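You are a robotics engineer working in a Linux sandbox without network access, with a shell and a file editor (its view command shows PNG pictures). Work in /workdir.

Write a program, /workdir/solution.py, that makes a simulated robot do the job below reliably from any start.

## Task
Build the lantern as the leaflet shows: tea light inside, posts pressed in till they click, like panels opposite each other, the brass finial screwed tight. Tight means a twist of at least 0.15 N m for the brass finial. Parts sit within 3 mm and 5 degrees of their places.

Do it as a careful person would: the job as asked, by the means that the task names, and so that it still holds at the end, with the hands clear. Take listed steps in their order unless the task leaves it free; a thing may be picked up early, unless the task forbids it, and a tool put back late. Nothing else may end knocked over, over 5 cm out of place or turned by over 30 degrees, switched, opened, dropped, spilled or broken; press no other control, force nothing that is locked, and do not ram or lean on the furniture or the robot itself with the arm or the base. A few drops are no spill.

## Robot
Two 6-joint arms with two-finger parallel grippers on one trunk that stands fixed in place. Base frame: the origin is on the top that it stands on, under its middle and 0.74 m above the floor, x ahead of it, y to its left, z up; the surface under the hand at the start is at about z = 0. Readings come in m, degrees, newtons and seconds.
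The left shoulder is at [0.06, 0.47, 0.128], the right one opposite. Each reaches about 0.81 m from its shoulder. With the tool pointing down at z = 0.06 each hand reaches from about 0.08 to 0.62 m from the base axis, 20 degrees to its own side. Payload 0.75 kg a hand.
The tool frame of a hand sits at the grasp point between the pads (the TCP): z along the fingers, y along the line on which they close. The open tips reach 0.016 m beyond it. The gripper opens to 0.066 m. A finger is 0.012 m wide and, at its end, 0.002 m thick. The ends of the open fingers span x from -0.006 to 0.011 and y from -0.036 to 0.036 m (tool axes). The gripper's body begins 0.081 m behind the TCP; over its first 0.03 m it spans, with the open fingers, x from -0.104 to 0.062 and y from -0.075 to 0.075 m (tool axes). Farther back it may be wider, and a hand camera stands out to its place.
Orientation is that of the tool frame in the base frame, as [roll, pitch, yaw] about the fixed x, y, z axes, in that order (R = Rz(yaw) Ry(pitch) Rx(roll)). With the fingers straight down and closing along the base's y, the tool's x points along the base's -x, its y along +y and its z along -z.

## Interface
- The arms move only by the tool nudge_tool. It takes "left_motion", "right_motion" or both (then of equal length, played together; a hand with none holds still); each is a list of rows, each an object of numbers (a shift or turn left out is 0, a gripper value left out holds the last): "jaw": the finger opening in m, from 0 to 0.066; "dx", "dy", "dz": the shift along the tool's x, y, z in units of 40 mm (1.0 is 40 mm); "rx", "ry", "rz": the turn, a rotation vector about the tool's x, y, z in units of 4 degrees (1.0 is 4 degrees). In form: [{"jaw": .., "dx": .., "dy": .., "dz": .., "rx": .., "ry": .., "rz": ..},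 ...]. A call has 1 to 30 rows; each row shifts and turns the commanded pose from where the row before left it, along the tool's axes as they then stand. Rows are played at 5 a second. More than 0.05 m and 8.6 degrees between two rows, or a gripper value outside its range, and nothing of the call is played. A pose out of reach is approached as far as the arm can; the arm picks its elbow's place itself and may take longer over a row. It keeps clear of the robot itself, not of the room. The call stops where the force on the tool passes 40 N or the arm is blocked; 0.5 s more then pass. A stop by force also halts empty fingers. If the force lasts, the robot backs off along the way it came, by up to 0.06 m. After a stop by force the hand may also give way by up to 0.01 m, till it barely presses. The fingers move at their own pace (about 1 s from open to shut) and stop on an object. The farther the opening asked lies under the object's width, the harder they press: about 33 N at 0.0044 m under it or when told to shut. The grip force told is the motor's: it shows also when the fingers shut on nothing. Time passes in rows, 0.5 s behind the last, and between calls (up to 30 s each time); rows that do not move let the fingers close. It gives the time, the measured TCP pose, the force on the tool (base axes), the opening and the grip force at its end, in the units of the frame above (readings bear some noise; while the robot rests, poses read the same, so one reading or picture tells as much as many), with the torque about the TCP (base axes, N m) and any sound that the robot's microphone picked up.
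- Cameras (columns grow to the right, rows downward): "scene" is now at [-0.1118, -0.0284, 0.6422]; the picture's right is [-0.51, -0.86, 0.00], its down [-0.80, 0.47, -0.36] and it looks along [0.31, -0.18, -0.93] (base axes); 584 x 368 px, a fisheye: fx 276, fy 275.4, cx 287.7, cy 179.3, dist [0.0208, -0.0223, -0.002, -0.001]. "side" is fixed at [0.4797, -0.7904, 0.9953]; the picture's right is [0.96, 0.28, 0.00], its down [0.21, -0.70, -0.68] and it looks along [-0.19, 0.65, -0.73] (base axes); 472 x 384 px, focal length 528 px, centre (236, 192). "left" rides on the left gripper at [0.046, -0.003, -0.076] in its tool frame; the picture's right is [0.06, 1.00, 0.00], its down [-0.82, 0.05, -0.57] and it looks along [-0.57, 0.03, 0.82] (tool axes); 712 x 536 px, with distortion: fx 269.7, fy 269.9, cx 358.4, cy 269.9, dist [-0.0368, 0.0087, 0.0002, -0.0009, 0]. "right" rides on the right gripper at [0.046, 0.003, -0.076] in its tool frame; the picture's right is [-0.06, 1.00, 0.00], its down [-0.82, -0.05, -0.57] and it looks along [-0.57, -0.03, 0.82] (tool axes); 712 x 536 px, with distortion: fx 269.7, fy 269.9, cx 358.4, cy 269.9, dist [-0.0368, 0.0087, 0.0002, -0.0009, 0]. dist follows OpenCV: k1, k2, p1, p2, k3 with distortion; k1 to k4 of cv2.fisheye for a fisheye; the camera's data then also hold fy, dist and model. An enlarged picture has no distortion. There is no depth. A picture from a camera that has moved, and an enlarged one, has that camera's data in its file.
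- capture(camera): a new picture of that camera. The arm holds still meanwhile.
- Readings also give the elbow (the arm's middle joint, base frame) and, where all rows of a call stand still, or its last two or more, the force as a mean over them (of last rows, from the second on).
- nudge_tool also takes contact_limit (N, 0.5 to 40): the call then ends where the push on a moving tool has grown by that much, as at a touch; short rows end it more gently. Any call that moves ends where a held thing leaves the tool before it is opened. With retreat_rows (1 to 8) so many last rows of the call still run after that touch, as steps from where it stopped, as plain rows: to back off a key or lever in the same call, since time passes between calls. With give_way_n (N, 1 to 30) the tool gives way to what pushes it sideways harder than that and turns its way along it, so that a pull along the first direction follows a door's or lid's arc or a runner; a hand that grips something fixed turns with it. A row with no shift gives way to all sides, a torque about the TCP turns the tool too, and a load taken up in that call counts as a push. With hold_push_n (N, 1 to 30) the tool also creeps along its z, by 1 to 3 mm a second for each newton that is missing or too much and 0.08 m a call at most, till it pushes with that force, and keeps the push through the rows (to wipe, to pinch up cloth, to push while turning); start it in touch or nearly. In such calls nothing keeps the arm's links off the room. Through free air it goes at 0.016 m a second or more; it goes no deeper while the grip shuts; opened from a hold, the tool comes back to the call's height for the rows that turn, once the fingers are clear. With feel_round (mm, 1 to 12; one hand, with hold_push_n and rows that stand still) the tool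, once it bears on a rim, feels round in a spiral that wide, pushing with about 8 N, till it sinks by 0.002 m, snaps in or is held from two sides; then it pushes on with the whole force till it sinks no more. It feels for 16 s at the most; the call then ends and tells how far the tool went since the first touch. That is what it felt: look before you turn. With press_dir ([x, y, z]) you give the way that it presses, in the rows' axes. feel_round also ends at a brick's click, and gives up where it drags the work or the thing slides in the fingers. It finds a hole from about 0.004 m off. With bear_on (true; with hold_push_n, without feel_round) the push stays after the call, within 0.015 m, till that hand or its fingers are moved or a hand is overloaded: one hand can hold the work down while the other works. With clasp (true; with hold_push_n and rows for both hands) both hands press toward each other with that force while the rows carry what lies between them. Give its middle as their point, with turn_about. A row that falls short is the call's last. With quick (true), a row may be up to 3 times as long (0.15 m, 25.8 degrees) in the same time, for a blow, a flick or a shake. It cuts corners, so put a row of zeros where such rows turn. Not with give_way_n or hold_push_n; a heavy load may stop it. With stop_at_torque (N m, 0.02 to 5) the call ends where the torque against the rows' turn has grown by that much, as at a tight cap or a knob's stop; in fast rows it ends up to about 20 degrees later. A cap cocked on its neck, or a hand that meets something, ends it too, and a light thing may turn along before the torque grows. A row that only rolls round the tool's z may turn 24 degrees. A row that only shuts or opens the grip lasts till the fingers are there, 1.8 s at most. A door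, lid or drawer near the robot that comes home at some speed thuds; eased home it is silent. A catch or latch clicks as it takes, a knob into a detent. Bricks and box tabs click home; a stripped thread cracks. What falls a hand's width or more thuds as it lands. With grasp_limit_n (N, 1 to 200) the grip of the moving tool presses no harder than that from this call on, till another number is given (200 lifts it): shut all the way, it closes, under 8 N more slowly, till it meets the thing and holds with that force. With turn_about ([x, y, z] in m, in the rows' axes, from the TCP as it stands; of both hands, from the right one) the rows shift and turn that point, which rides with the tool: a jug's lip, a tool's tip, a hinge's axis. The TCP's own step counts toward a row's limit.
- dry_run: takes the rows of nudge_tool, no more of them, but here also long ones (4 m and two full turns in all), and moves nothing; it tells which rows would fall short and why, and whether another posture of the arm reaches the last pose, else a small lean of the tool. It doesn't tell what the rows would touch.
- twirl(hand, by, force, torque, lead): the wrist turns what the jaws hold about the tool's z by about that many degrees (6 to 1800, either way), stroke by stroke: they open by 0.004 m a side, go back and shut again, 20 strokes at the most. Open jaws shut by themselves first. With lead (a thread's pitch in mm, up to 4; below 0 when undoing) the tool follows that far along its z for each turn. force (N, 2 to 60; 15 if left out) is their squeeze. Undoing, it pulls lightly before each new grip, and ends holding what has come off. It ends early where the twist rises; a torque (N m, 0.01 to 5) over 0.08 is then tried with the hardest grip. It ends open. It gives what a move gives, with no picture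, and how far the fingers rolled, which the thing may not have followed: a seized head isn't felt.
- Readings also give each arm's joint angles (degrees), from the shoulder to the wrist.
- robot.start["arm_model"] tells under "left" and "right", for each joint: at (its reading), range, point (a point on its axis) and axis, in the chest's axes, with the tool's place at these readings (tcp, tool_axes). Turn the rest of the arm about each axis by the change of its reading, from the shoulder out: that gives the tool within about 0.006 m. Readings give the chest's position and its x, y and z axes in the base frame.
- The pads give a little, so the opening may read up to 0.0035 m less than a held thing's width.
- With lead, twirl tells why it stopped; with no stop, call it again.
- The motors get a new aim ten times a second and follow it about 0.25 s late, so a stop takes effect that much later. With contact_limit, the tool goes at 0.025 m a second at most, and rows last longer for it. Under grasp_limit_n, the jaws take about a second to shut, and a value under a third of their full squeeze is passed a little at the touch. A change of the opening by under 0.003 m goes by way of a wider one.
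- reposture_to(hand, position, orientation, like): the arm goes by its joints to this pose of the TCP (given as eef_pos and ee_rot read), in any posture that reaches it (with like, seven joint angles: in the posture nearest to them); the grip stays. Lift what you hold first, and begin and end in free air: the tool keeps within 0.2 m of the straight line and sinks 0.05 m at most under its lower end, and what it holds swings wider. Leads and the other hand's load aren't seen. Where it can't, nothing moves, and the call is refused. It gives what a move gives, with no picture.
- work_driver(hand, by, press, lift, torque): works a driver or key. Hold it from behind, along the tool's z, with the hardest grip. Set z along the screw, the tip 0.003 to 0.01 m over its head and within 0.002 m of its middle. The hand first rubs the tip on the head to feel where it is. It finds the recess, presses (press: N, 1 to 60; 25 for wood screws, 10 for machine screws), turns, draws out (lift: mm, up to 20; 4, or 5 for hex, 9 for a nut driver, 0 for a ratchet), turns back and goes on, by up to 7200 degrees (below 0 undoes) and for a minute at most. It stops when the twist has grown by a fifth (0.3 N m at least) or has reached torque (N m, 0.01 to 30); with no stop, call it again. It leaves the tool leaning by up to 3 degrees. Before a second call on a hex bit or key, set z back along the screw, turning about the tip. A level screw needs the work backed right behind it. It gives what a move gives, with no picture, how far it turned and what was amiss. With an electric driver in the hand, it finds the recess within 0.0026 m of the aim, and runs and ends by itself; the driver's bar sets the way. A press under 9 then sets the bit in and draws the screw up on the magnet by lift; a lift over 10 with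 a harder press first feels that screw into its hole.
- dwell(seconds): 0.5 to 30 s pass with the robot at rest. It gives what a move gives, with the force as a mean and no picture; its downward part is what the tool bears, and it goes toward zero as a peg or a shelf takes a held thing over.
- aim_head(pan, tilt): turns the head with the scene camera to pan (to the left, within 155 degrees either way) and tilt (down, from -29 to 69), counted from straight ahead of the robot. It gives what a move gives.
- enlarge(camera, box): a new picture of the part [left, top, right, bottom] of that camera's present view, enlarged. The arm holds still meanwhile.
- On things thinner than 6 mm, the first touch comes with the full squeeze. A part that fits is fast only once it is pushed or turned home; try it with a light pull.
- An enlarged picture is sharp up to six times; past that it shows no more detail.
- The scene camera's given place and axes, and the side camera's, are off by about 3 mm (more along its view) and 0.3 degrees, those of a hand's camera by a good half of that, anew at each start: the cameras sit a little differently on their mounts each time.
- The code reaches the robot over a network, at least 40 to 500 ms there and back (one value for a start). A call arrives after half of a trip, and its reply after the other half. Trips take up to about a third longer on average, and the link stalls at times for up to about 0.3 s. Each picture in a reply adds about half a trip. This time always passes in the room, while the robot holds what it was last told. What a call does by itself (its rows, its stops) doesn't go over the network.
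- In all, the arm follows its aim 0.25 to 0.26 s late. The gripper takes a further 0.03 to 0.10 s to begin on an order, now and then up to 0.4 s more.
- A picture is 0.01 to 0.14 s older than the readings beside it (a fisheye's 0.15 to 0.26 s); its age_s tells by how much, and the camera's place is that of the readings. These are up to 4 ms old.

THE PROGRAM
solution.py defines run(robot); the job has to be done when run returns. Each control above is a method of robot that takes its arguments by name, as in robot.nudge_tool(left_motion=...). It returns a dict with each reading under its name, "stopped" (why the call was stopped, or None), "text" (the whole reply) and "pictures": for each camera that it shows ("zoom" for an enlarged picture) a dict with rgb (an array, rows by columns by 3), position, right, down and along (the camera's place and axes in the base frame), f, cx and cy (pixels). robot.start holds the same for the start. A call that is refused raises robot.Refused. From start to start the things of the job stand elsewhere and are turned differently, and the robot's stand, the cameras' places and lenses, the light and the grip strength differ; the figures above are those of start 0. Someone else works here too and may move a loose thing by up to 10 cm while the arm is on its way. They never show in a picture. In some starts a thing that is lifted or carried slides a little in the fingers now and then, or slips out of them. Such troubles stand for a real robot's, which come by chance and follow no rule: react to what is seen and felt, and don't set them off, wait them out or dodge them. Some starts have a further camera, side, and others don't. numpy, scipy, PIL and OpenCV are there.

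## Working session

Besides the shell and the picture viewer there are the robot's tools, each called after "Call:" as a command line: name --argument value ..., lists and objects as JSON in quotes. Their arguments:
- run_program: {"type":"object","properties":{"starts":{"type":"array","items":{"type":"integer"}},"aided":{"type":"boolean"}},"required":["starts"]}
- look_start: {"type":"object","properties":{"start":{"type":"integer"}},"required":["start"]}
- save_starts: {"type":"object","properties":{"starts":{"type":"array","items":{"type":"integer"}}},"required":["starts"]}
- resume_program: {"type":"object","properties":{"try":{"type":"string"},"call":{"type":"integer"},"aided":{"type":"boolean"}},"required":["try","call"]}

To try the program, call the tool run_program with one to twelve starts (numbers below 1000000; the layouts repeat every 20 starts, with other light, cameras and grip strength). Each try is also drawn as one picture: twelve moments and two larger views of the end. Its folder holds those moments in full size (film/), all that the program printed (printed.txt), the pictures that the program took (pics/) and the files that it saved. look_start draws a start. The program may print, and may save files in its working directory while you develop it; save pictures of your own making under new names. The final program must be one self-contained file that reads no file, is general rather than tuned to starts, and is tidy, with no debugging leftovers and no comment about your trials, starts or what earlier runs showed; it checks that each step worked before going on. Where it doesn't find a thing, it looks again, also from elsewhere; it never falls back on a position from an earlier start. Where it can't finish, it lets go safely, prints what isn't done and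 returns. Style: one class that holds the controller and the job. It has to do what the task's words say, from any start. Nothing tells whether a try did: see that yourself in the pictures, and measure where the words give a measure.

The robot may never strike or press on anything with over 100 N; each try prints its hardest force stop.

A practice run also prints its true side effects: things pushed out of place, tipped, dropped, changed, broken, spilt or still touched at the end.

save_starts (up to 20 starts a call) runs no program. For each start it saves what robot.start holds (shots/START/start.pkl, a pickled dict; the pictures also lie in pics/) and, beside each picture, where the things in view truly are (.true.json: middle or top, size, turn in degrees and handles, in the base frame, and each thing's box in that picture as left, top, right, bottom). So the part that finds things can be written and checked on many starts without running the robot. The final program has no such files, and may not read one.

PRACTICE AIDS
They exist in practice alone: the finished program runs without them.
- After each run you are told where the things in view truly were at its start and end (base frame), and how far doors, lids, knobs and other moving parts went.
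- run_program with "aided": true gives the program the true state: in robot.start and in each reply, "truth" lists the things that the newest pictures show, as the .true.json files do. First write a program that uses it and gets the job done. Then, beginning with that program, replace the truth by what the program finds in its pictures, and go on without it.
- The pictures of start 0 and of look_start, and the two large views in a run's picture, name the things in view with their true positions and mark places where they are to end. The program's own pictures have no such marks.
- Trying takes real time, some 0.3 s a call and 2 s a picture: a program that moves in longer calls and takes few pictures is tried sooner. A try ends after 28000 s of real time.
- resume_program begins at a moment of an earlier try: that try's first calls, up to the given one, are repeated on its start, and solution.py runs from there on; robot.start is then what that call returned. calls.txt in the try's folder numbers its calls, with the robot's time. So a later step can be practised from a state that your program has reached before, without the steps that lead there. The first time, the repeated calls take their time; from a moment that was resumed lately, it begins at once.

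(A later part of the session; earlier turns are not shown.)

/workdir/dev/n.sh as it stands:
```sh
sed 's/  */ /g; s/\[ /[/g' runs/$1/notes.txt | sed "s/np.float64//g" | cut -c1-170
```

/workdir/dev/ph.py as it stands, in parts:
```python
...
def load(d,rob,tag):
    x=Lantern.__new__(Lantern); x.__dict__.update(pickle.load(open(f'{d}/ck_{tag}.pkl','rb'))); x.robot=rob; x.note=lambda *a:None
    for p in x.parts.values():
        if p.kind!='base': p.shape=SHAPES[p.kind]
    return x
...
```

Call:
run_program --starts '[601,602,604,605,607,610,611,613,615,616,617,619]'

```text
start 601: the program ran to its end; ended at 1196 s after 575 calls; force stops 0; side effects: none; picture: runs/035_start601/film.png
truly, at the start (base frame, m): battery tea light middle [0.31, -0.112, 0.029], turned -65.0 degrees; copper tree panel middle [0.158, -0.2, 0.061], turned -90.0 degrees; gold sunburst panel middle [0.21, -0.2, 0.061], turned -90.0 degrees; copper tree panel middle [0.262, -0.2, 0.061], turned -90.0 degrees; gold sunburst panel middle [0.314, -0.2, 0.061], turned -90.0 degrees; lantern roof middle [0.347, 0.245, 0.038], turned -85.0 degrees; copper roof step middle [0.384, 0.053, 0.015], turned -44.0 degrees; black roof step middle [0.255, 0.137, 0.015], turned 15.0 degrees; grooved post middle [0.165, 0.175, 0.071], turned -90.0 degrees; grooved post middle [0.22, 0.175, 0.071], turned -90.0 degrees; grooved post middle [0.165, 0.23, 0.071], turned -90.0 degrees; grooved post middle [0.22, 0.23, 0.071], turned -90.0 degrees; brass finial middle [0.31, 0.11, 0.027], turned 3.0 degrees; lantern project board middle [0.265, 0.005, 0.015], turned -90.0 degrees; lantern base middle [0.215, 0.005, 0.02], turned -90.0 degrees; lantern leaflet middle [0.53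, 0.019, 0.133], turned -90.0 degrees
truly, at the end (base frame, m): battery tea light middle [0.216, 0.004, 0.041], turned -110.0 degrees; copper tree panel middle [0.216, 0.053, 0.083], turned -1.0 degrees; gold sunburst panel middle [0.264, 0.005, 0.083], turned -90.0 degrees; copper tree panel middle [0.215, -0.043, 0.083], turned 179.0 degrees; gold sunburst panel middle [0.167, 0.005, 0.083], turned -90.0 degrees; lantern roof middle [0.215, 0.005, 0.165], turned -91.0 degrees; copper roof step middle [0.215, 0.005, 0.164], turned 0.0 degrees; black roof step middle [0.216, 0.005, 0.176], turned 89.0 degrees; grooved post middle [0.263, -0.043, 0.083], turned -90.0 degrees; grooved post middle [0.167, 0.053, 0.083], turned -90.0 degrees; grooved post middle [0.167, -0.043, 0.083], turned 180.0 degrees; grooved post middle [0.263, 0.053, 0.083], turned -90.0 degrees; brass finial middle [0.215, 0.005, 0.2], turned -80.0 degrees; red t-shirt middle [0.35, 0.429, 0.039]; blue t-shirt middle [0.359, -0.409, 0.038]; grey shirt tray middle [0.355, -0.415, 0.025], turned -90.0 degrees
real 2363

start 602: the program ran to its end; ended at 1153 s after 587 calls; force stops 0; side effects: none; picture: runs/035_start602/film.png
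truly, at the start (base frame, m): battery tea light middle [0.483, -0.066, 0.029], turned 140.0 degrees; copper tree panel middle [0.258, -0.1, 0.061], turned -90.0 degrees; gold sunburst panel middle [0.31, -0.1, 0.061], turned -90.0 degrees; copper tree panel middle [0.362, -0.1, 0.061], turned -90.0 degrees; gold sunburst panel middle [0.414, -0.1, 0.061], turned -90.0 degrees; lantern roof middle [0.437, 0.327, 0.038], turned -87.0 degrees; copper roof step middle [0.444, 0.099, 0.015], turned 147.0 degrees; black roof step middle [0.491, 0.183, 0.015], turned 131.0 degrees; grooved post middle [0.265, 0.275, 0.071], turned -90.0 degrees; grooved post middle [0.32, 0.275, 0.071], turned -90.0 degrees; grooved post middle [0.265, 0.33, 0.071], turned -90.0 degrees; grooved post middle [0.32, 0.33, 0.071], turned -90.0 degrees; brass finial middle [0.424, 0.159, 0.027], turned 32.0 degrees; red t-shirt middle [0.45, 0.529, 0.039]; white shirt tray middle [0.455, 0.525, 0.025], turned -90.0 degrees; lantern project board middle [0.365, 0.105, 0.015], turned -90.0 degrees
truly, at the end (base frame, m): battery tea light middle [0.315, 0.105, 0.041], turned 51.0 degrees; copper tree panel middle [0.316, 0.153, 0.083], turned -1.0 degrees; gold sunburst panel middle [0.363, 0.104, 0.083], turned -91.0 degrees; copper tree panel middle [0.315, 0.057, 0.083], turned 0.0 degrees; gold sunburst panel middle [0.267, 0.105, 0.083], turned -91.0 degrees; lantern roof middle [0.315, 0.105, 0.165], turned 179.0 degrees; copper roof step middle [0.315, 0.105, 0.164], turned 178.0 degrees; black roof step middle [0.316, 0.105, 0.176], turned 89.0 degrees; grooved post middle [0.267, 0.057, 0.083], turned 180.0 degrees; grooved post middle [0.268, 0.153, 0.083], turned 180.0 degrees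; grooved post middle [0.363, 0.056, 0.083], turned 180.0 degrees; grooved post middle [0.364, 0.152, 0.083], turned -90.0 degrees; brass finial middle [0.315, 0.105, 0.2], turned 27.0 degrees; red t-shirt middle [0.45, 0.529, 0.039]; blue t-shirt middle [0.459, -0.309, 0.038]; white shirt tray middle [0.455, 0.525, 0.025], turned -90.0 degrees
real 2380

start 604: the program ran to its end; ended at 1177 s after 596 calls; force stops 0; side effects: none; picture: runs/035_start604/film.png
truly, at the start (base frame, m): battery tea light middle [0.38, 0.09, 0.029], turned -43.0 degrees; copper tree panel middle [0.208, -0.2, 0.061], turned -90.0 degrees; gold sunburst panel middle [0.26, -0.2, 0.061], turned -90.0 degrees; copper tree panel middle [0.312, -0.2, 0.061], turned -90.0 degrees; gold sunburst panel middle [0.364, -0.2, 0.061], turned -90.0 degrees; lantern roof middle [0.387, 0.227, 0.038], turned -87.0 degrees; copper roof step middle [0.382, 0.001, 0.015], turned -71.0 degrees; black roof step middle [0.44, -0.066, 0.015], turned 162.0 degrees; grooved post middle [0.215, 0.175, 0.071], turned -90.0 degrees; grooved post middle [0.27, 0.175, 0.071], turned -90.0 degrees; grooved post middle [0.215, 0.23, 0.071], turned -90.0 degrees; grooved post middle [0.27, 0.23, 0.071], turned -90.0 degrees; brass finial middle [0.129, 0.151, 0.018], turned 176.0 degrees; lantern project board middle [0.315, 0.005, 0.015], turned -90.0 degrees; lantern base middle [0.265, 0.005, 0.02], turned -90.0 degrees; lantern leaflet middle [0.575, 0.005, 0.133], turned -90.0 degrees
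truly, at the end (base frame, m): battery tea light middle [0.266, 0.004, 0.041], turned -55.0 degrees; copper tree panel middle [0.266, 0.053, 0.083], turned -1.0 degrees; gold sunburst panel middle [0.313, 0.004, 0.083], turned -91.0 degrees; copper tree panel middle [0.265, -0.043, 0.083], turned 179.0 degrees; gold sunburst panel middle [0.217, 0.005, 0.083], turned -91.0 degrees; lantern roof middle [0.265, 0.005, 0.165], turned 179.0 degrees; copper roof step middle [0.265, 0.004, 0.164], turned -91.0 degrees; black roof step middle [0.265, 0.004, 0.176], turned -91.0 degrees; grooved post middle [0.313, 0.053, 0.083], turned 180.0 degrees; grooved post middle [0.217, 0.053, 0.083], turned -90.0 degrees; grooved post middle [0.313, -0.043, 0.083], turned -90.0 degrees; grooved post middle [0.217, -0.043, 0.083], turned -90.0 degrees; brass finial middle [0.265, 0.005, 0.2], turned -138.0 degrees; blue t-shirt middle [0.409, -0.41, 0.038]; red t-shirt middle [0.4, 0.429, 0.039]; grey shirt tray middle [0.405, -0.415, 0.025], turned -90.0 degrees
real 2448

start 605: the program ran to its end; ended at 1552 s after 701 calls; force stops 0; side effects: none; picture: runs/035_start605/film.png
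truly, at the start (base frame, m): battery tea light middle [0.179, 0.159, 0.029], turned -71.0 degrees; copper tree panel middle [0.158, -0.15, 0.061], turned -90.0 degrees; gold sunburst panel middle [0.21, -0.15, 0.061], turned -90.0 degrees; copper tree panel middle [0.262, -0.15, 0.061], turned -90.0 degrees; gold sunburst panel middle [0.314, -0.15, 0.061], turned -90.0 degrees; lantern roof middle [0.337, 0.277, 0.038], turned -87.0 degrees; copper roof step middle [0.346, -0.062, 0.015], turned 165.0 degrees; black roof step middle [0.394, 0.006, 0.015], turned 160.0 degrees; grooved post middle [0.165, 0.225, 0.071], turned -90.0 degrees; grooved post middle [0.22, 0.225, 0.071], turned -90.0 degrees; grooved post middle [0.165, 0.28, 0.071], turned -90.0 degrees; grooved post middle [0.22, 0.28, 0.071], turned -90.0 degrees; brass finial middle [0.205, -0.234, 0.027], turned -147.0 degrees; blue t-shirt middle [0.359, -0.36, 0.038]; lantern base middle [0.215, 0.055, 0.02], turned -90.0 degrees; lantern project board middle [0.265, 0.055, 0.015], turned -90.0 degrees
truly, at the end (base frame, m): battery tea light middle [0.215, 0.058, 0.041], turned -86.0 degrees; copper tree panel middle [0.216, 0.105, 0.083], turned -1.0 degrees; gold sunburst panel middle [0.263, 0.056, 0.083], turned -91.0 degrees; copper tree panel middle [0.214, 0.009, 0.083], turned 179.0 degrees; gold sunburst panel middle [0.167, 0.058, 0.083], turned -91.0 degrees; lantern roof middle [0.215, 0.057, 0.165], turned -91.0 degrees; copper roof step middle [0.215, 0.057, 0.164], turned 179.0 degrees; black roof step middle [0.215, 0.057, 0.176], turned 88.0 degrees; grooved post middle [0.264, 0.104, 0.083], turned 179.0 degrees; grooved post middle [0.168, 0.106, 0.083], turned -91.0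 degrees; grooved post middle [0.166, 0.01, 0.083], turned -91.0 degrees; grooved post middle [0.262, 0.008, 0.083], turned -92.0 degrees; brass finial middle [0.215, 0.057, 0.2], turned 87.0 degrees; red t-shirt middle [0.35, 0.479, 0.039]; blue t-shirt middle [0.359, -0.36, 0.038]; white shirt tray middle [0.355, 0.475, 0.025], turned -90.0 degrees
real 2861

start 607: the program ran to its end; ended at 1425 s after 667 calls; force stops 0; side effects: none; picture: runs/035_start607/film.png
truly, at the start (base frame, m): battery tea light middle [0.336, 0.116, 0.029], turned -64.0 degrees; copper tree panel middle [0.258, -0.2, 0.061], turned -90.0 degrees; gold sunburst panel middle [0.31, -0.2, 0.061], turned -90.0 degrees; copper tree panel middle [0.362, -0.2, 0.061], turned -90.0 degrees; gold sunburst panel middle [0.414, -0.2, 0.061], turned -90.0 degrees; lantern roof middle [0.437, 0.227, 0.038], turned -87.0 degrees; copper roof step middle [0.2, -0.097, 0.012], turned -68.0 degrees; black roof step middle [0.235, 0.107, 0.015], turned 38.0 degrees; grooved post middle [0.265, 0.175, 0.071], turned -90.0 degrees; grooved post middle [0.32, 0.175, 0.071], turned -90.0 degrees; grooved post middle [0.265, 0.23, 0.071], turned -90.0 degrees; grooved post middle [0.32, 0.23, 0.071], turned -90.0 degrees; brass finial middle [0.177, -0.157, 0.009], turned 98.0 degrees; lantern base middle [0.315, 0.005, 0.02], turned -90.0 degrees; lantern project board middle [0.365, 0.005, 0.015], turned -90.0 degrees; lantern leaflet middle [0.625, 0.005, 0.133], turned -90.0 degrees
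truly, at the end (base frame, m): battery tea light middle [0.316, 0.008, 0.041], turned -75.0 degrees; copper tree panel middle [0.314, 0.055, 0.083], turned 1.0 degrees; gold sunburst panel middle [0.268, 0.006, 0.083], turned -89.0 degrees; copper tree panel middle [0.316, -0.041, 0.083], turned -179.0 degrees; gold sunburst panel middle [0.363, 0.008, 0.083], turned -89.0 degrees; lantern roof middle [0.316, 0.007, 0.165], turned -179.0 degrees; copper roof step middle [0.315, 0.008, 0.164], turned 0.0 degrees; black roof step middle [0.315, 0.008, 0.176], turned 0.0 degrees; grooved post middle [0.362, 0.056, 0.083], turned -179.0 degrees; grooved post middle [0.266, 0.054, 0.083], turned -89.0 degrees; grooved post middle [0.365, -0.04, 0.083], turned -88.0 degrees; grooved post middle [0.269, -0.042, 0.083], turned -89.0 degrees; brass finial middle [0.316, 0.007, 0.2], turned -148.0 degrees; red t-shirt middle [0.45, 0.429, 0.039]; blue t-shirt middle [0.459, -0.409, 0.038]; white shirt tray middle [0.455, 0.425, 0.025], turned -90.0 degrees
real 2771

start 610: the program ran to its end; ended at 1098 s after 555 calls; force stops 0; side effects: none; picture: runs/035_start610/film.png
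truly, at the start (base frame, m): battery tea light middle [0.148, -0.052, 0.024], turned -45.0 degrees; copper tree panel middle [0.208, -0.2, 0.061], turned -90.0 degrees; gold sunburst panel middle [0.26, -0.2, 0.061], turned -90.0 degrees; copper tree panel middle [0.312, -0.2, 0.061], turned -90.0 degrees; gold sunburst panel middle [0.364, -0.2, 0.061], turned -90.0 degrees; lantern roof middle [0.182, 0.325, 0.035], turned 95.0 degrees; copper roof step middle [0.43, 0.011, 0.015], turned -18.0 degrees; black roof step middle [0.242, 0.108, 0.015], turned 177.0 degrees; grooved post middle [0.215, 0.175, 0.071], turned -90.0 degrees; grooved post middle [0.27, 0.175, 0.071], turned -90.0 degrees; grooved post middle [0.215, 0.23, 0.071], turned -90.0 degrees; grooved post middle [0.27, 0.23, 0.071], turned -90.0 degrees; brass finial middle [0.392, -0.067, 0.027], turned -72.0 degrees; lantern base middle [0.265, 0.005, 0.02], turned -90.0 degrees; lantern project board middle [0.315, 0.005, 0.015], turned -90.0 degrees; blue t-shirt middle [0.409, -0.409, 0.038]
truly, at the end (base frame, m): battery tea light middle [0.265, 0.003, 0.041], turned 40.0 degrees; copper tree panel middle [0.265, 0.051, 0.083], turned 0.0 degrees; gold sunburst panel middle [0.313, 0.004, 0.083], turned -90.0 degrees; copper tree panel middle [0.265, -0.045, 0.083], turned 180.0 degrees; gold sunburst panel middle [0.217, 0.004, 0.083], turned -90.0 degrees; lantern roof middle [0.265, 0.004, 0.165], turned 0.0 degrees; copper roof step middle [0.265, 0.004, 0.164], turned 1.0 degrees; black roof step middle [0.266, 0.004, 0.176], turned -180.0 degrees; grooved post middle [0.313, 0.052, 0.083], turned -180.0 degrees; grooved post middle [0.217, 0.052, 0.083], turned -90.0 degrees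; grooved post middle [0.313, -0.044, 0.083], turned -90.0 degrees; grooved post middle [0.217, -0.044, 0.083], turned -90.0 degrees; brass finial middle [0.265, 0.004, 0.2], turned -84.0 degrees; red t-shirt middle [0.4, 0.429, 0.039]; blue t-shirt middle [0.409, -0.409, 0.038]; white shirt tray middle [0.405, 0.425, 0.025], turned -90.0 degrees
real 2352

start 611: the program ran to its end; ended at 1269 s after 648 calls; force stops 0; side effects: none; picture: runs/035_start611/film.png
truly, at the start (base frame, m): battery tea light middle [0.359, -0.111, 0.029], turned 45.0 degrees; copper tree panel middle [0.258, -0.2, 0.061], turned -90.0 degrees; gold sunburst panel middle [0.31, -0.2, 0.061], turned -90.0 degrees; copper tree panel middle [0.362, -0.2, 0.061], turned -90.0 degrees; gold sunburst panel middle [0.414, -0.2, 0.061], turned -90.0 degrees; lantern roof middle [0.437, 0.227, 0.038], turned -87.0 degrees; copper roof step middle [0.418, -0.043, 0.015], turned -94.0 degrees; black roof step middle [0.466, -0.202, 0.015], turned -153.0 degrees; grooved post middle [0.265, 0.175, 0.071], turned -90.0 degrees; grooved post middle [0.32, 0.175, 0.071], turned -90.0 degrees; grooved post middle [0.265, 0.23, 0.071], turned -90.0 degrees; grooved post middle [0.32, 0.23, 0.071], turned -90.0 degrees; brass finial middle [0.098, -0.186, 0.018], turned -168.0 degrees; lantern base middle [0.315, 0.005, 0.02], turned -90.0 degrees; lantern project board middle [0.365, 0.005, 0.015], turned -90.0 degrees; lantern leaflet middle [0.625, 0.005, 0.133], turned -90.0 degrees
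truly, at the end (base frame, m): battery tea light middle [0.318, 0.0, 0.041], turned 146.0 degrees; copper tree panel middle [0.32, 0.049, 0.083], turned -3.0 degrees; gold sunburst panel middle [0.366, -0.001, 0.083], turned -93.0 degrees; copper tree panel middle [0.315, -0.047, 0.083], turned 177.0 degrees; gold sunburst panel middle [0.27, 0.003, 0.083], turned -93.0 degrees; lantern roof middle [0.317, 0.001, 0.165], turned 177.0 degrees; copper roof step middle [0.317, 0.001, 0.164], turned -10.0 degrees; black roof step middle [0.317, 0.001, 0.176], turned -100.0 degrees; grooved post middle [0.267, -0.045, 0.083], turned 177.0 degrees; grooved post middle [0.272, 0.051, 0.083], turned 177.0 degrees; grooved post middle [0.363, -0.049, 0.083], turned 177.0 degrees; grooved post middle [0.368, 0.047, 0.083], turned -93.0 degrees; brass finial middle [0.317, 0.001, 0.2], turned 53.0 degrees; blue t-shirt middle [0.459, -0.41, 0.038]; red t-shirt middle [0.45, 0.429, 0.039]; grey shirt tray middle [0.455, -0.415, 0.025], turned -90.0 degrees
real 2489

start 613: the program ran to its end; ended at 1237 s after 649 calls; force stops 0; side effects: none; picture: runs/035_start613/film.png
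truly, at the start (base frame, m): battery tea light middle [0.176, -0.099, 0.029], turned -177.0 degrees; copper tree panel middle [0.208, -0.2, 0.061], turned -90.0 degrees; gold sunburst panel middle [0.26, -0.2, 0.061], turned -90.0 degrees; copper tree panel middle [0.312, -0.2, 0.061], turned -90.0 degrees; gold sunburst panel middle [0.364, -0.2, 0.061], turned -90.0 degrees; lantern roof middle [0.387, 0.227, 0.038], turned -87.0 degrees; copper roof step middle [0.409, 0.117, 0.015], turned 0.0 degrees; black roof step middle [0.153, -0.01, 0.012], turned -51.0 degrees; grooved post middle [0.215, 0.175, 0.071], turned -90.0 degrees; grooved post middle [0.27, 0.175, 0.071], turned -90.0 degrees; grooved post middle [0.215, 0.23, 0.071], turned -90.0 degrees; grooved post middle [0.27, 0.23, 0.071], turned -90.0 degrees; brass finial middle [0.34, -0.117, 0.027], turned 87.0 degrees; lantern base middle [0.265, 0.005, 0.02], turned -90.0 degrees; lantern project board middle [0.315, 0.005, 0.015], turned -90.0 degrees; lantern leaflet middle [0.575, 0.005, 0.133], turned -90.0 degrees
truly, at the end (base frame, m): battery tea light middle [0.265, 0.003, 0.041], turned -174.0 degrees; copper tree panel middle [0.266, 0.052, 0.083], turned -1.0 degrees; gold sunburst panel middle [0.313, 0.003, 0.083], turned -91.0 degrees; copper tree panel middle [0.264, -0.044, 0.083], turned 179.0 degrees; gold sunburst panel middle [0.217, 0.005, 0.083], turned -91.0 degrees; lantern roof middle [0.265, 0.004, 0.165], turned 179.0 degrees; copper roof step middle [0.265, 0.004, 0.164], turned -5.0 degrees; black roof step middle [0.265, 0.004, 0.176], turned -98.0 degrees; grooved post middle [0.314, 0.051, 0.083], turned 179.0 degrees; grooved post middle [0.218, 0.053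, 0.083], turned -91.0 degrees; grooved post middle [0.312, -0.045, 0.083], turned -91.0 degrees; grooved post middle [0.216, -0.043, 0.083], turned -91.0 degrees; brass finial middle [0.265, 0.004, 0.2], turned -153.0 degrees; red t-shirt middle [0.4, 0.429, 0.039]; blue t-shirt middle [0.409, -0.409, 0.038]; grey shirt tray middle [0.405, -0.415, 0.025], turned -90.0 degrees
real 2528

start 615: the program ran to its end; ended at 1181 s after 626 calls; force stops 0; side effects: none; picture: runs/035_start615/film.png
truly, at the start (base frame, m): battery tea light middle [0.161, 0.231, 0.02], turned -85.0 degrees; copper tree panel middle [0.258, -0.2, 0.061], turned -90.0 degrees; gold sunburst panel middle [0.31, -0.2, 0.061], turned -90.0 degrees; copper tree panel middle [0.362, -0.2, 0.061], turned -90.0 degrees; gold sunburst panel middle [0.414, -0.2, 0.061], turned -90.0 degrees; lantern roof middle [0.437, 0.227, 0.038], turned -87.0 degrees; copper roof step middle [0.478, 0.007, 0.015], turned 151.0 degrees; black roof step middle [0.34, 0.269, 0.015], turned -170.0 degrees; grooved post middle [0.265, 0.175, 0.071], turned -90.0 degrees; grooved post middle [0.32, 0.175, 0.071], turned -90.0 degrees; grooved post middle [0.265, 0.23, 0.071], turned -90.0 degrees; grooved post middle [0.32, 0.23, 0.071], turned -90.0 degrees; brass finial middle [0.238, 0.12, 0.027], turned 159.0 degrees; lantern base middle [0.315, 0.005, 0.02], turned -90.0 degrees; lantern project board middle [0.365, 0.005, 0.015], turned -90.0 degrees; red t-shirt middle [0.45, 0.429, 0.039]
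truly, at the end (base frame, m): battery tea light middle [0.316, 0.008, 0.041], turned -23.0 degrees; copper tree panel middle [0.316, 0.055, 0.083], turned 1.0 degrees; gold sunburst panel middle [0.364, 0.007, 0.083], turned -89.0 degrees; copper tree panel middle [0.316, -0.041, 0.083], turned -179.0 degrees; gold sunburst panel middle [0.268, 0.005, 0.083], turned -89.0 degrees; lantern roof middle [0.316, 0.006, 0.165], turned -179.0 degrees; copper roof step middle [0.316, 0.007, 0.164], turned 90.0 degrees; black roof step middle [0.316, 0.006, 0.176], turned 173.0 degrees; grooved post middle [0.363, 0.055, 0.083], turned -179.0 degrees; grooved post middle [0.267, 0.054, 0.083], turned -89.0 degrees; grooved post middle [0.365, -0.041, 0.083], turned -89.0 degrees; grooved post middle [0.269, -0.042, 0.083], turned -89.0 degrees; brass finial middle [0.316, 0.006, 0.2], turned 172.0 degrees; blue t-shirt middle [0.459, -0.41, 0.038]; red t-shirt middle [0.45, 0.429, 0.039]; grey shirt tray middle [0.455, -0.415, 0.025], turned -90.0 degrees
real 2517

start 616: the program ran to its end; ended at 1408 s after 655 calls; force stops 0; side effects: none; picture: runs/035_start616/film.png
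truly, at the start (base frame, m): battery tea light middle [0.218, 0.335, 0.029], turned -122.0 degrees; copper tree panel middle [0.158, -0.15, 0.061], turned -90.0 degrees; gold sunburst panel middle [0.21, -0.15, 0.061], turned -90.0 degrees; copper tree panel middle [0.262, -0.15, 0.061], turned -90.0 degrees; gold sunburst panel middle [0.314, -0.15, 0.061], turned -90.0 degrees; lantern roof middle [0.337, 0.277, 0.038], turned -87.0 degrees; copper roof step middle [0.172, -0.051, 0.015], turned -97.0 degrees; black roof step middle [0.393, 0.157, 0.015], turned -22.0 degrees; grooved post middle [0.165, 0.225, 0.071], turned -90.0 degrees; grooved post middle [0.22, 0.225, 0.071], turned -90.0 degrees; grooved post middle [0.165, 0.28, 0.071], turned -90.0 degrees; grooved post middle [0.22, 0.28, 0.071], turned -90.0 degrees; brass finial middle [0.075, 0.021, 0.009], turned 36.0 degrees; lantern project board middle [0.265, 0.055, 0.015], turned -90.0 degrees; lantern base middle [0.215, 0.055, 0.02], turned -90.0 degrees; red t-shirt middle [0.35, 0.479, 0.039]
truly, at the end (base frame, m): battery tea light middle [0.215, 0.055, 0.041], turned -77.0 degrees; copper tree panel middle [0.216, 0.104, 0.083], turned -2.0 degrees; gold sunburst panel middle [0.263, 0.054, 0.083], turned -92.0 degrees; copper tree panel middle [0.213, 0.008, 0.083], turned 178.0 degrees; gold sunburst panel middle [0.167, 0.057, 0.083], turned -92.0 degrees; lantern roof middle [0.215, 0.056, 0.165], turned 178.0 degrees; copper roof step middle [0.215, 0.056, 0.164], turned -93.0 degrees; black roof step middle [0.215, 0.055, 0.176], turned -93.0 degrees; grooved post middle [0.264, 0.102, 0.083], turned 178.0 degrees; grooved post middle [0.168, 0.105, 0.083], turned -92.0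 degrees; grooved post middle [0.165, 0.009, 0.083], turned -92.0 degrees; grooved post middle [0.261, 0.006, 0.083], turned -92.0 degrees; brass finial middle [0.215, 0.056, 0.2], turned -2.0 degrees; red t-shirt middle [0.35, 0.479, 0.039]; blue t-shirt middle [0.359, -0.36, 0.038]; grey shirt tray middle [0.355, -0.365, 0.025], turned -90.0 degrees
real 2729

start 617: the program ran to its end; ended at 1274 s after 625 calls; force stops 0; side effects: none; picture: runs/035_start617/film.png
truly, at the start (base frame, m): battery tea light middle [0.168, 0.154, 0.029], turned 153.0 degrees; copper tree panel middle [0.208, -0.2, 0.061], turned -90.0 degrees; gold sunburst panel middle [0.26, -0.2, 0.061], turned -90.0 degrees; copper tree panel middle [0.312, -0.2, 0.061], turned -90.0 degrees; gold sunburst panel middle [0.364, -0.2, 0.061], turned -90.0 degrees; lantern roof middle [0.387, 0.227, 0.038], turned -87.0 degrees; copper roof step middle [0.272, 0.115, 0.015], turned -153.0 degrees; black roof step middle [0.365, -0.002, 0.015], turned 165.0 degrees; grooved post middle [0.215, 0.175, 0.071], turned -90.0 degrees; grooved post middle [0.27, 0.175, 0.071], turned -90.0 degrees; grooved post middle [0.215, 0.23, 0.071], turned -90.0 degrees; grooved post middle [0.27, 0.23, 0.071], turned -90.0 degrees; brass finial middle [0.356, 0.1, 0.027], turned 0.0 degrees; lantern base middle [0.265, 0.005, 0.02], turned -90.0 degrees; lantern project board middle [0.315, 0.005, 0.015], turned -90.0 degrees; lantern leaflet middle [0.575, 0.005, 0.133], turned -90.0 degrees
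truly, at the end (base frame, m): battery tea light middle [0.266, 0.005, 0.041], turned 91.0 degrees; copper tree panel middle [0.264, 0.056, 0.083], turned 0.0 degrees; gold sunburst panel middle [0.313, 0.005, 0.084], turned -90.0 degrees; copper tree panel middle [0.265, -0.043, 0.084], turned 180.0 degrees; gold sunburst panel middle [0.217, 0.006, 0.084], turned -90.0 degrees; lantern roof middle [0.264, 0.016, 0.175], turned -179.0 degrees; copper roof step middle [0.264, 0.016, 0.174], turned -90.0 degrees; black roof step middle [0.264, 0.016, 0.186], turned 90.0 degrees; grooved post middle [0.313, 0.056, 0.084], turned 180.0 degrees; grooved post middle [0.216, 0.056, 0.083], turned -90.0 degrees; grooved post middle [0.313, -0.043, 0.084], turned -90.0 degrees; grooved post middle [0.217, -0.044, 0.084], turned -90.0 degrees; brass finial middle [0.263, 0.016, 0.21], turned 166.0 degrees; red t-shirt middle [0.4, 0.429, 0.039]; blue t-shirt middle [0.409, -0.409, 0.038]; white shirt tray middle [0.405, 0.425, 0.025], turned -90.0 degrees
Stopped: the finial is nowhere to be seen. Not done: finial.
real 2552

start 619: the program ran to its end; ended at 1310 s after 662 calls; force stops 0; side effects: none; picture: runs/035_start619/film.png
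truly, at the start (base frame, m): battery tea light middle [0.257, -0.065, 0.029], turned -89.0 degrees; copper tree panel middle [0.208, -0.15, 0.061], turned -90.0 degrees; gold sunburst panel middle [0.26, -0.15, 0.061], turned -90.0 degrees; copper tree panel middle [0.312, -0.15, 0.061], turned -90.0 degrees; gold sunburst panel middle [0.364, -0.15, 0.061], turned -90.0 degrees; lantern roof middle [0.387, 0.277, 0.038], turned -87.0 degrees; copper roof step middle [0.405, 0.108, 0.015], turned -30.0 degrees; black roof step middle [0.405, -0.135, 0.015], turned -100.0 degrees; grooved post middle [0.215, 0.225, 0.071], turned -90.0 degrees; grooved post middle [0.27, 0.225, 0.071], turned -90.0 degrees; grooved post middle [0.215, 0.28, 0.071], turned -90.0 degrees; grooved post middle [0.27, 0.28, 0.071], turned -90.0 degrees; brass finial middle [0.197, -0.221, 0.027], turned 101.0 degrees; lantern base middle [0.265, 0.055, 0.02], turned -90.0 degrees; lantern project board middle [0.315, 0.055, 0.015], turned -90.0 degrees; lantern leaflet middle [0.575, 0.055, 0.133], turned -90.0 degrees
truly, at the end (base frame, m): battery tea light middle [0.265, 0.054, 0.041], turned -85.0 degrees; copper tree panel middle [0.264, 0.102, 0.083], turned 0.0 degrees; gold sunburst panel middle [0.313, 0.054, 0.083], turned -90.0 degrees; copper tree panel middle [0.264, 0.006, 0.083], turned 180.0 degrees; gold sunburst panel middle [0.217, 0.055, 0.083], turned -90.0 degrees; lantern roof middle [0.265, 0.054, 0.165], turned -90.0 degrees; copper roof step middle [0.265, 0.054, 0.164], turned 1.0 degrees; black roof step middle [0.265, 0.054, 0.176], turned -180.0 degrees; grooved post middle [0.312, 0.103, 0.083], turned -180.0 degrees; grooved post middle [0.216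, 0.102, 0.083], turned -90.0 degrees; grooved post middle [0.312, 0.007, 0.083], turned -90.0 degrees; grooved post middle [0.216, 0.006, 0.083], turned -90.0 degrees; brass finial middle [0.265, 0.054, 0.2], turned 152.0 degrees; red t-shirt middle [0.4, 0.479, 0.039]; blue t-shirt middle [0.409, -0.359, 0.038]; white shirt tray middle [0.405, 0.475, 0.025], turned -90.0 degrees
real 2734
```

```bash
cd /workdir; for d in runs/035_start*; do echo "$d $(grep -c PRESS $d/notes.txt) $(grep 'SCREWED\|END' $d/notes.txt | tr '\n' ' ')"; grep "MISHAP\|STOP\|CRASH" $d/notes.txt | grep -v "torque" | cut -c1-170; done
```

```text
runs/035_start601 4 [540 1102s] SCREWED 0 [575 1196s] END 4 0 {'slips': np.int64(0)} 0.24 
runs/035_start602 7 [548 1053s] SCREWED 0 [587 1153s] END 4 0 {'slips': np.int64(0)} 0.24 
runs/035_start604 6 [558 1072s] SCREWED 0 [596 1177s] END 4 0 {'slips': np.int64(1)} 0.22 
runs/035_start605 20 [596 1268s] SCREWED 0 [701 1551s] END 4 0 {'slips': np.int64(1)} 0.26 
runs/035_start607 14 [568 1144s] SCREWED 0 [667 1425s] END 4 0 {'shifts': 1, 'slips': np.int64(0)} 0.22 
runs/035_start610 5 [522 1006s] SCREWED 0 [555 1098s] END 4 0 {'slips': np.int64(0)} 0.24 
runs/035_start611 13 [560 1042s] SCREWED 0 [648 1269s] END 4 0 {'slips': np.int64(1)} 0.24 
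runs/035_start613 5 [616 1146s] SCREWED 0 [649 1236s] END 4 0 {'slips': np.int64(1)} 0.24 
runs/035_start615 6 [580 1058s] SCREWED 0 [626 1181s] END 4 0 {'mishaps': 1, 'slips': np.int64(2)} 0.2 
[32 105s] MISHAP the tea light has moved
runs/035_start616 9 [604 1272s] SCREWED 0 [655 1408s] END 4 0 {'shifts': 1, 'slips': np.int64(1)} 0.31 
runs/035_start617 0 [579 1108s] SCREWED 0 [625 1274s] END 0 1 {'slips': np.int64(0), 'mishaps': 1, ('finial', 'left', 0): 1} 0.25 
[586 1119s] MISHAP the finial doesn't sit in its place
runs/035_start619 16 [575 1089s] SCREWED 0 [662 1310s] END 4 0 {'shifts': 1, 'slips': np.int64(1)} 0.24 
```

View /workdir/runs/035_start617/film.png

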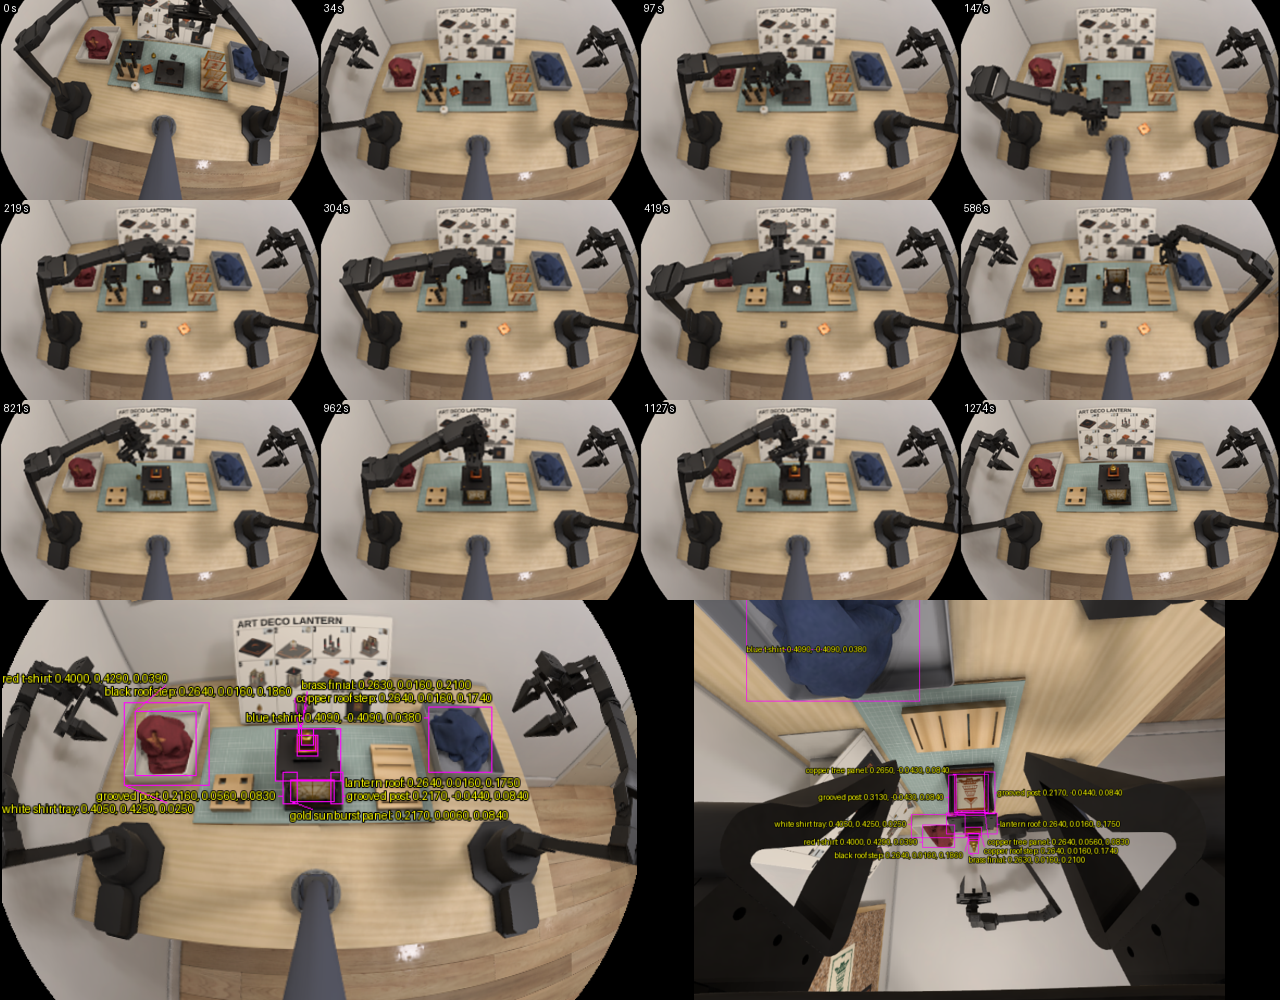

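```bash
cd /workdir; sh dev/n.sh 035_start617 | awk '/PLAN finial/{f=1} f' | tail -n 75 | cut -c1-190 | grep -v SEARCH | head -64
```

```text
[531 1039s] HEARD pop
[531 1039s] turn 1800 [-0.6 2.3 19.9] 0.0229 [-0.1, -0.9, 1.5] [0.15, -0.01, 0.14] 
[536 1046s] fit roof [-0.5 0.7 136.5 0. -0. 0.2] d [-0.9 0.5 -0. 0. 0. 0.3] 0.51 1.0 233 
[537 1048s] near [-0. -0.4 1.4] [-0.1 -0.2 0.3]
[538 1050s] near [0.5 -0.1 -2.4] [0. 0.1 0.2]
[539 1052s] near [-0. -0.4 -1.4] [-0.1 -0.1 -0.3]
[540 1054s] near [0.1 0.5 -1. ] [0.1 0.1 0. ]
[541 1055s] ready [-0.4 0.1 -3.4 0.1 0.3 -0.1]
[545 1058s] fit roof [-0.5 0.7 136.5 0. -0. 0.2] d [0. 0. 0. -0. 0. 0.] 0.51 1.0 230 
[546 1061s] near [0.7 -0.2 3. ] [-0.3 -0.2 0.1]
[547 1063s] near [-0.1 -1. -0.1] [-0.1 -0.1 0.1]
[548 1064s] ready [-0.1 -1.1 -0.4 -0.1 -0. -0. ]
[549 1065s] grip [-0.1 -1.9 -1.1 -0.3 -0.1 -0. ] 0.0219
[551 1069s] turn 1900 [-1.1 0. 21.8] 0.0216 [-7.3, 15.2, 0.3] [-0.21, 0.0, 0.09] 
[553 1074s] turn 2000 [0.3 1.2 21.4] 0.0215 [0.3, 0.8, 4.5] [0.04, -0.16, 0.16] 
[555 1079s] turn 2100 [0.6 0.9 21.2] 0.0215 [1.0, -4.6, 6.1] [0.11, -0.13, 0.13] 
[560 1086s] fit roof [-0.6 0.7 136.5 0. -0. -0.1] d [-0.1 0. -0. -0. -0. -0.3] 0.51 1.0 236 
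[561 1088s] near [1. -0.9 -5.4] [0.3 0.2 0.2]
[562 1090s] near [-0.1 -0.8 -2. ] [0.2 0.3 0. ]
[563 1092s] near [-0.2 -0.3 -0.9] [0.1 -0.1 -0.1]
[564 1093s] ready [0.1 1.2 -1.4 0.4 -0.3 0.1]
[565 1094s] grip [-0.3 0. -0.9 0.1 -0.2 0.1] 0.0225
[567 1096s] turn 2110 [-0.2 0.1 21.1] 0.0223 [2.8, -7.2, 5.0] [0.14, 0.04, 0.14] 
[568 1097s] turn 2120 [-0.3 0.4 21. ] 0.0222 [-2.3, 3.6, -1.1] [-0.3, -0.1, 0.13] 
[569 1098s] turn 2130 [-0.2 0.1 21. ] 0.0222 [0.2, -3.1, 3.5] [0.11, -0.05, 0.11] 
[570 1099s] turn 2140 [-0.2 0.6 21. ] 0.0222 [1.3, -2.3, 1.3] [-0.06, -0.1, 0.15] 
[571 1100s] turn 2150 [-0.2 0.4 20.9] 0.0222 [1.3, -3.4, 2.5] [0.09, -0.09, 0.14] 
[572 1102s] turn 2160 [-0.3 0.7 20.9] 0.0222 [-2.3, 5.7, 0.7] [-0.1, -0.05, 0.13] 
[573 1103s] turn 2170 [-0.2 0.7 21. ] 0.0222 [-2.0, 4.9, 0.1] [-0.17, -0.06, 0.18] 
[574 1103s] turn 2174 [-0.1 0.7 21. ] 0.0222 [-3.6, 4.8, 0.6] [-0.2, -0.05, 0.22] 
[576 1105s] turn 2178 [0.1 0.5 21. ] 0.0222 [1.5, -7.4, 5.0] [-0.04, 0.03, 0.29] 
[577 1106s] turn 2182 [-0.6 1.3 21.4] 0.0222 [0.1, -0.8, 0.5] [-0.07, 0.05, 0.16] 
[578 1107s] turn 2186 [-0.4 0.7 21. ] 0.0222 [1.9, -7.8, 3.7] [0.0, 0.04, 0.34] 
[579 1108s] turn 2190 [-0.4 0.6 21. ] 0.0222 [2.6, -6.9, 4.2] [-0.04, 0.02, 0.42] 
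[579 1108s] TIGHTEN 0.13 [0. 0.01 0. -0.02 0.02 0.01 0. 0.05 0.09 0.16 0.03 0.21 0.29] 0.25 
[579 1108s] SCREWED 0
[584 1112s] fit roof [-1.5 2.7 136.5 0. -0. 0.3] d [-0.9 2. -0. 0. 0. 0.4] 0.14 1.0 595 **
[584 1112s] fit roof [5.2 8.1 136.6 0. -0. 0.5] d [5.8 7.4 0.1 -0. 0. 0.6] 0.21 1.0 575 **
[584 1112s] fit finial [-0.3 0.4 182.9 -0.1 -0.3 -0.1] d [0.3 -0.3 0.4 -0.1 -0.3 -0. ] 0.16 0.61 327 **
[584 1112s] fit finial [0.1 0.4 188.3 -0.2 0.5 -0.1] d [0.8 -0.3 0.8 -0.2 0.5 0. ] 0.14 0.68 325 **
[584 1112s] fit finial [-2. 4.3 191.7 -0.3 -0.5 -0.9] d [-1.4 3.6 -1.8 -0.3 -0.4 -0.8] 0.17 0.83 326 **
[584 1112s] SEATED finial [0.3 -0.3 0.4 -0.1 -0.3 -0. ] False
[586 1119s] fit roof [-1.5 2.8 136.5 0. -0. 0.3] d [-0.9 2.1 -0. 0. 0. 0.4] 0.12 1.0 818 **
[586 1119s] fit roof [4.9 3.4 136.6 0. -0. 0.9] d [5.5 2.7 0.1 -0. 0. 1. ] 0.16 1.0 812 **
[586 1119s] fit finial [-1.6 0.5 184.1 -0. -0.1 -0.3] d [-0.9 -0.2 1.6 -0. -0. -0.2] 0.15 0.67 422 **
[586 1119s] fit finial [0. 0. 189.7 -0.1 -0.3 -0. ] d [0.7 -0.7 2.2 -0.1 -0.3 0.1] 0.15 0.7 422 **
[586 1119s] fit finial [-1. 6.7 193.4 -1.1 -0.4 0.2] d [-0.4 6. -0.2 -1.1 -0.4 0.3] 0.26 0.92 442 
[586 1119s] SEATED finial [-0.4 6. 10.8 -1.1 -0.4 0.3] True
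[586 1119s] MISHAP the finial doesn't sit in its place
[588 1119s] fit roof [0.4 0.7 136.6 0. -0. 0.4] d [1. 0. 0. -0. 0. 0.5] 0.11 1.0 536 **
[588 1119s] fit roof [4.9 5.2 136.6 0. -0. 0.5] d [5.5 4.5 0.1 -0. 0. 0.6] 0.18 1.0 529 **
[588 1119s] fit finial [0.4 1.8 184.2 -0.5 -0.2 0.1] d [1. 1. 1.7 -0.5 -0.1 0.2] 0.14 0.75 256 **
[588 1119s] fit finial [-0.9 2.9 189.2 -0.4 -0.1 0.3] d [-0.2 2.2 1.7 -0.4 -0. 0.4] 0.16 0.86 263 **
[588 1119s] fit finial [-0.5 6.2 192.4 -1. 0.1 0.1] d [0.1 5.5 -1.2 -1. 0.2 0.2] 0.3 0.95 275 
[588 1119s] SEATED finial [0.1 5.5 9.8 -1. 0.2 0.2] True
[590 1127s] fit roof [2.6 1.4 136.6 0. -0. 0.1] d [3.2 0.7 0.1 -0. -0. 0.2] 0.12 1.0 764 **
[590 1127s] fit roof [4.7 1.4 136.5 0. -0. 0.3] d [5.3 0.7 0. -0. 0. 0.4] 0.15 1.0 734 **
[590 1127s] fit finial [1.1 3.7 183.1 -0.2 0.3 -0.2] d [1.8 3. 0.6 -0.2 0.4 -0.1] 0.14 0.84 374 **
[590 1127s] fit finial [0.5 3.8 187.1 -0.2 0.6 -0.3] d [1.2 3.1 -0.4 -0.2 0.6 -0.2] 0.15 0.86 378 **
[590 1127s] fit finial [-0.1 0.8 194.3 -0.6 0.6 -0.3] d [0.5 0.1 0.8 -0.6 0.7 -0.2] 0.13 0.78 362 **
[590 1127s] SEATED finial [1.8 3. 0.6 -0.2 0.4 -0.1] False
[625 1274s] END 0 1 {'slips': np.int64(0), 'mishaps': 1, ('finial', 'left', 0): 1} 0.25
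```

```bash
cd /workdir; python3 - <<'EOF'
import pickle,numpy as np
for run,rng in (('035_start617',range(577,585)),):
    L=pickle.load(open(f'runs/{run}/log.pkl','rb'))
    for n in rng:
        e=L[n-1]; r=e['r']; rows=e['kw'].get('left_motion',[])
        print(n,e['name'],len(rows),[{k:round(v,3) for k,v in row.items()} for row in rows][:7],'->',r.get('left_eef_pos'),r.get('left_ee_rot'),r.get('left_width'),r.get('left_grip_force'),r.get('left_wrist_force'),r.get('left_wrist_torque'),r.get('heard'))
EOF
ls runs/035_start617/ | grep "fit_58[0-9]\|fit_560"; ls runs/035_start617/film
```

```text
577 nudge_tool 1 [{'rz': 1.0}] -> [0.2622, 0.0028, 0.2033] [-179.5, 1.0, -177.2] 0.0222 32.6 [0.1, -0.8, 0.5] [-0.07, 0.05, 0.16] None
578 nudge_tool 1 [{'rz': 1.0}] -> [0.2624, 0.0022, 0.203] [-179.4, 1.1, 179.0] 0.0222 32.5 [1.9, -7.8, 3.7] [0.0, 0.04, 0.34] None
579 nudge_tool 1 [{'rz': 1.0}] -> [0.2624, 0.0021, 0.203] [-179.4, 1.1, 175.2] 0.0222 32.8 [2.6, -6.9, 4.2] [-0.04, 0.02, 0.42] None
580 nudge_tool 1 [{'dx': 0.003, 'dy': -0.003, 'dz': -0.169, 'rx': 0.218, 'ry': -0.096, 'rz': -0.254}] -> [0.2622, 0.003, 0.2049] [-179.6, 1.0, 175.0] 0.0222 32.9 [-0.4, 0.2, 0.4] [0.12, 0.04, 0.06] None
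581 nudge_tool 1 [{'jaw': 0.039}] -> [0.262, 0.0028, 0.2048] [-179.5, 0.9, 175.0] 0.0389 0.1 [-3.0, 3.7, -4.6] [-0.1, -0.11, 0.04] None
582 nudge_tool 8 [{'dx': -0.041, 'dy': 0.014, 'dz': -0.179, 'rx': -0.05, 'ry': 0.098, 'rz': 0.055}, {'dx': -0.003, 'dy': -0.001, 'dz': -0.178, 'rx': 0.0, 'ry': 0.001, 'rz': -0.008}, {'dx': -0.003, 'dy': -0.001, 'dz': -0.178, 'rx': 0.0, 'ry': 0.001, 'rz': -0.008}, {'dx': -0.003, 'dy': -0.002, 'dz': -0.179, 'rx': 0.001, 'ry': 0.001, 'rz': -0.009}, {'dx': -0.003, 'dy': -0.002, 'dz': -0.179, 'rx': 0.001, 'ry': 0.001, 'rz': -0.009}, {'dx': -0.003, 'dy': -0.002, 'dz': -0.179, 'rx': 0.001, 'ry': 0.002, 'rz': -0.011}, {'dx': -0.002, 'dy': -0.002, 'dz': -0.125, 'rx': 0.001, 'ry': 0.002, 'rz': -0.009}] -> [0.2619, 0.0042, 0.2605] [-179.1, 1.1, 175.1] 0.0392 0.0 [-6.1, 15.5, -7.1] [-0.02, 0.02, 0.08] None
583 enlarge 0 [] -> None None None None None None None
584 enlarge 0 [] -> None None None None None None None
fit_560_roof.png
fit_584_finial.png
fit_584_roof.png
fit_586_finial.png
fit_586_roof.png
fit_588_finial.png
fit_588_roof.png
00_0s.png
01_34s.png
02_97s.png
03_147s.png
04_219s.png
05_304s.png
06_419s.png
07_586s.png
08_821s.png
09_962s.png
10_1127s.png
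11_1274s.png
```

```bash
cd /workdir; ls runs/035_start617/pics | sort -n | tail -n 24 | grep png | tr '\n' ' '; python3 - <<'EOF'
import pickle,glob,os,cv2,numpy as np
d='runs/035_start617'
L=pickle.load(open(d+'/log.pkl','rb'))
files=[f for f in sorted(glob.glob(d+'/pics/*.png'),key=lambda f:int(os.path.basename(f).split('_')[0])) if not os.path.basename(f).startswith('000')]
pic={e['n']:f for e,f in zip([e for e in L if e['name'] in('enlarge','capture')],files)}
ims=[cv2.resize(cv2.imread(pic[n]),(600,450)) for n in (560,583,584,586)]
cv2.imwrite('/tmp/a.png',np.vstack([np.hstack(ims[:2]),np.hstack(ims[2:])]))
EOF
```

```text
647_zoom.png 650_zoom.png 652_zoom.png 655_zoom.png 660_zoom.png 662_zoom.png 665_zoom.png 667_zoom.png 670_zoom.png 673_zoom.png 677_zoom.png 679_zoom.png 
```

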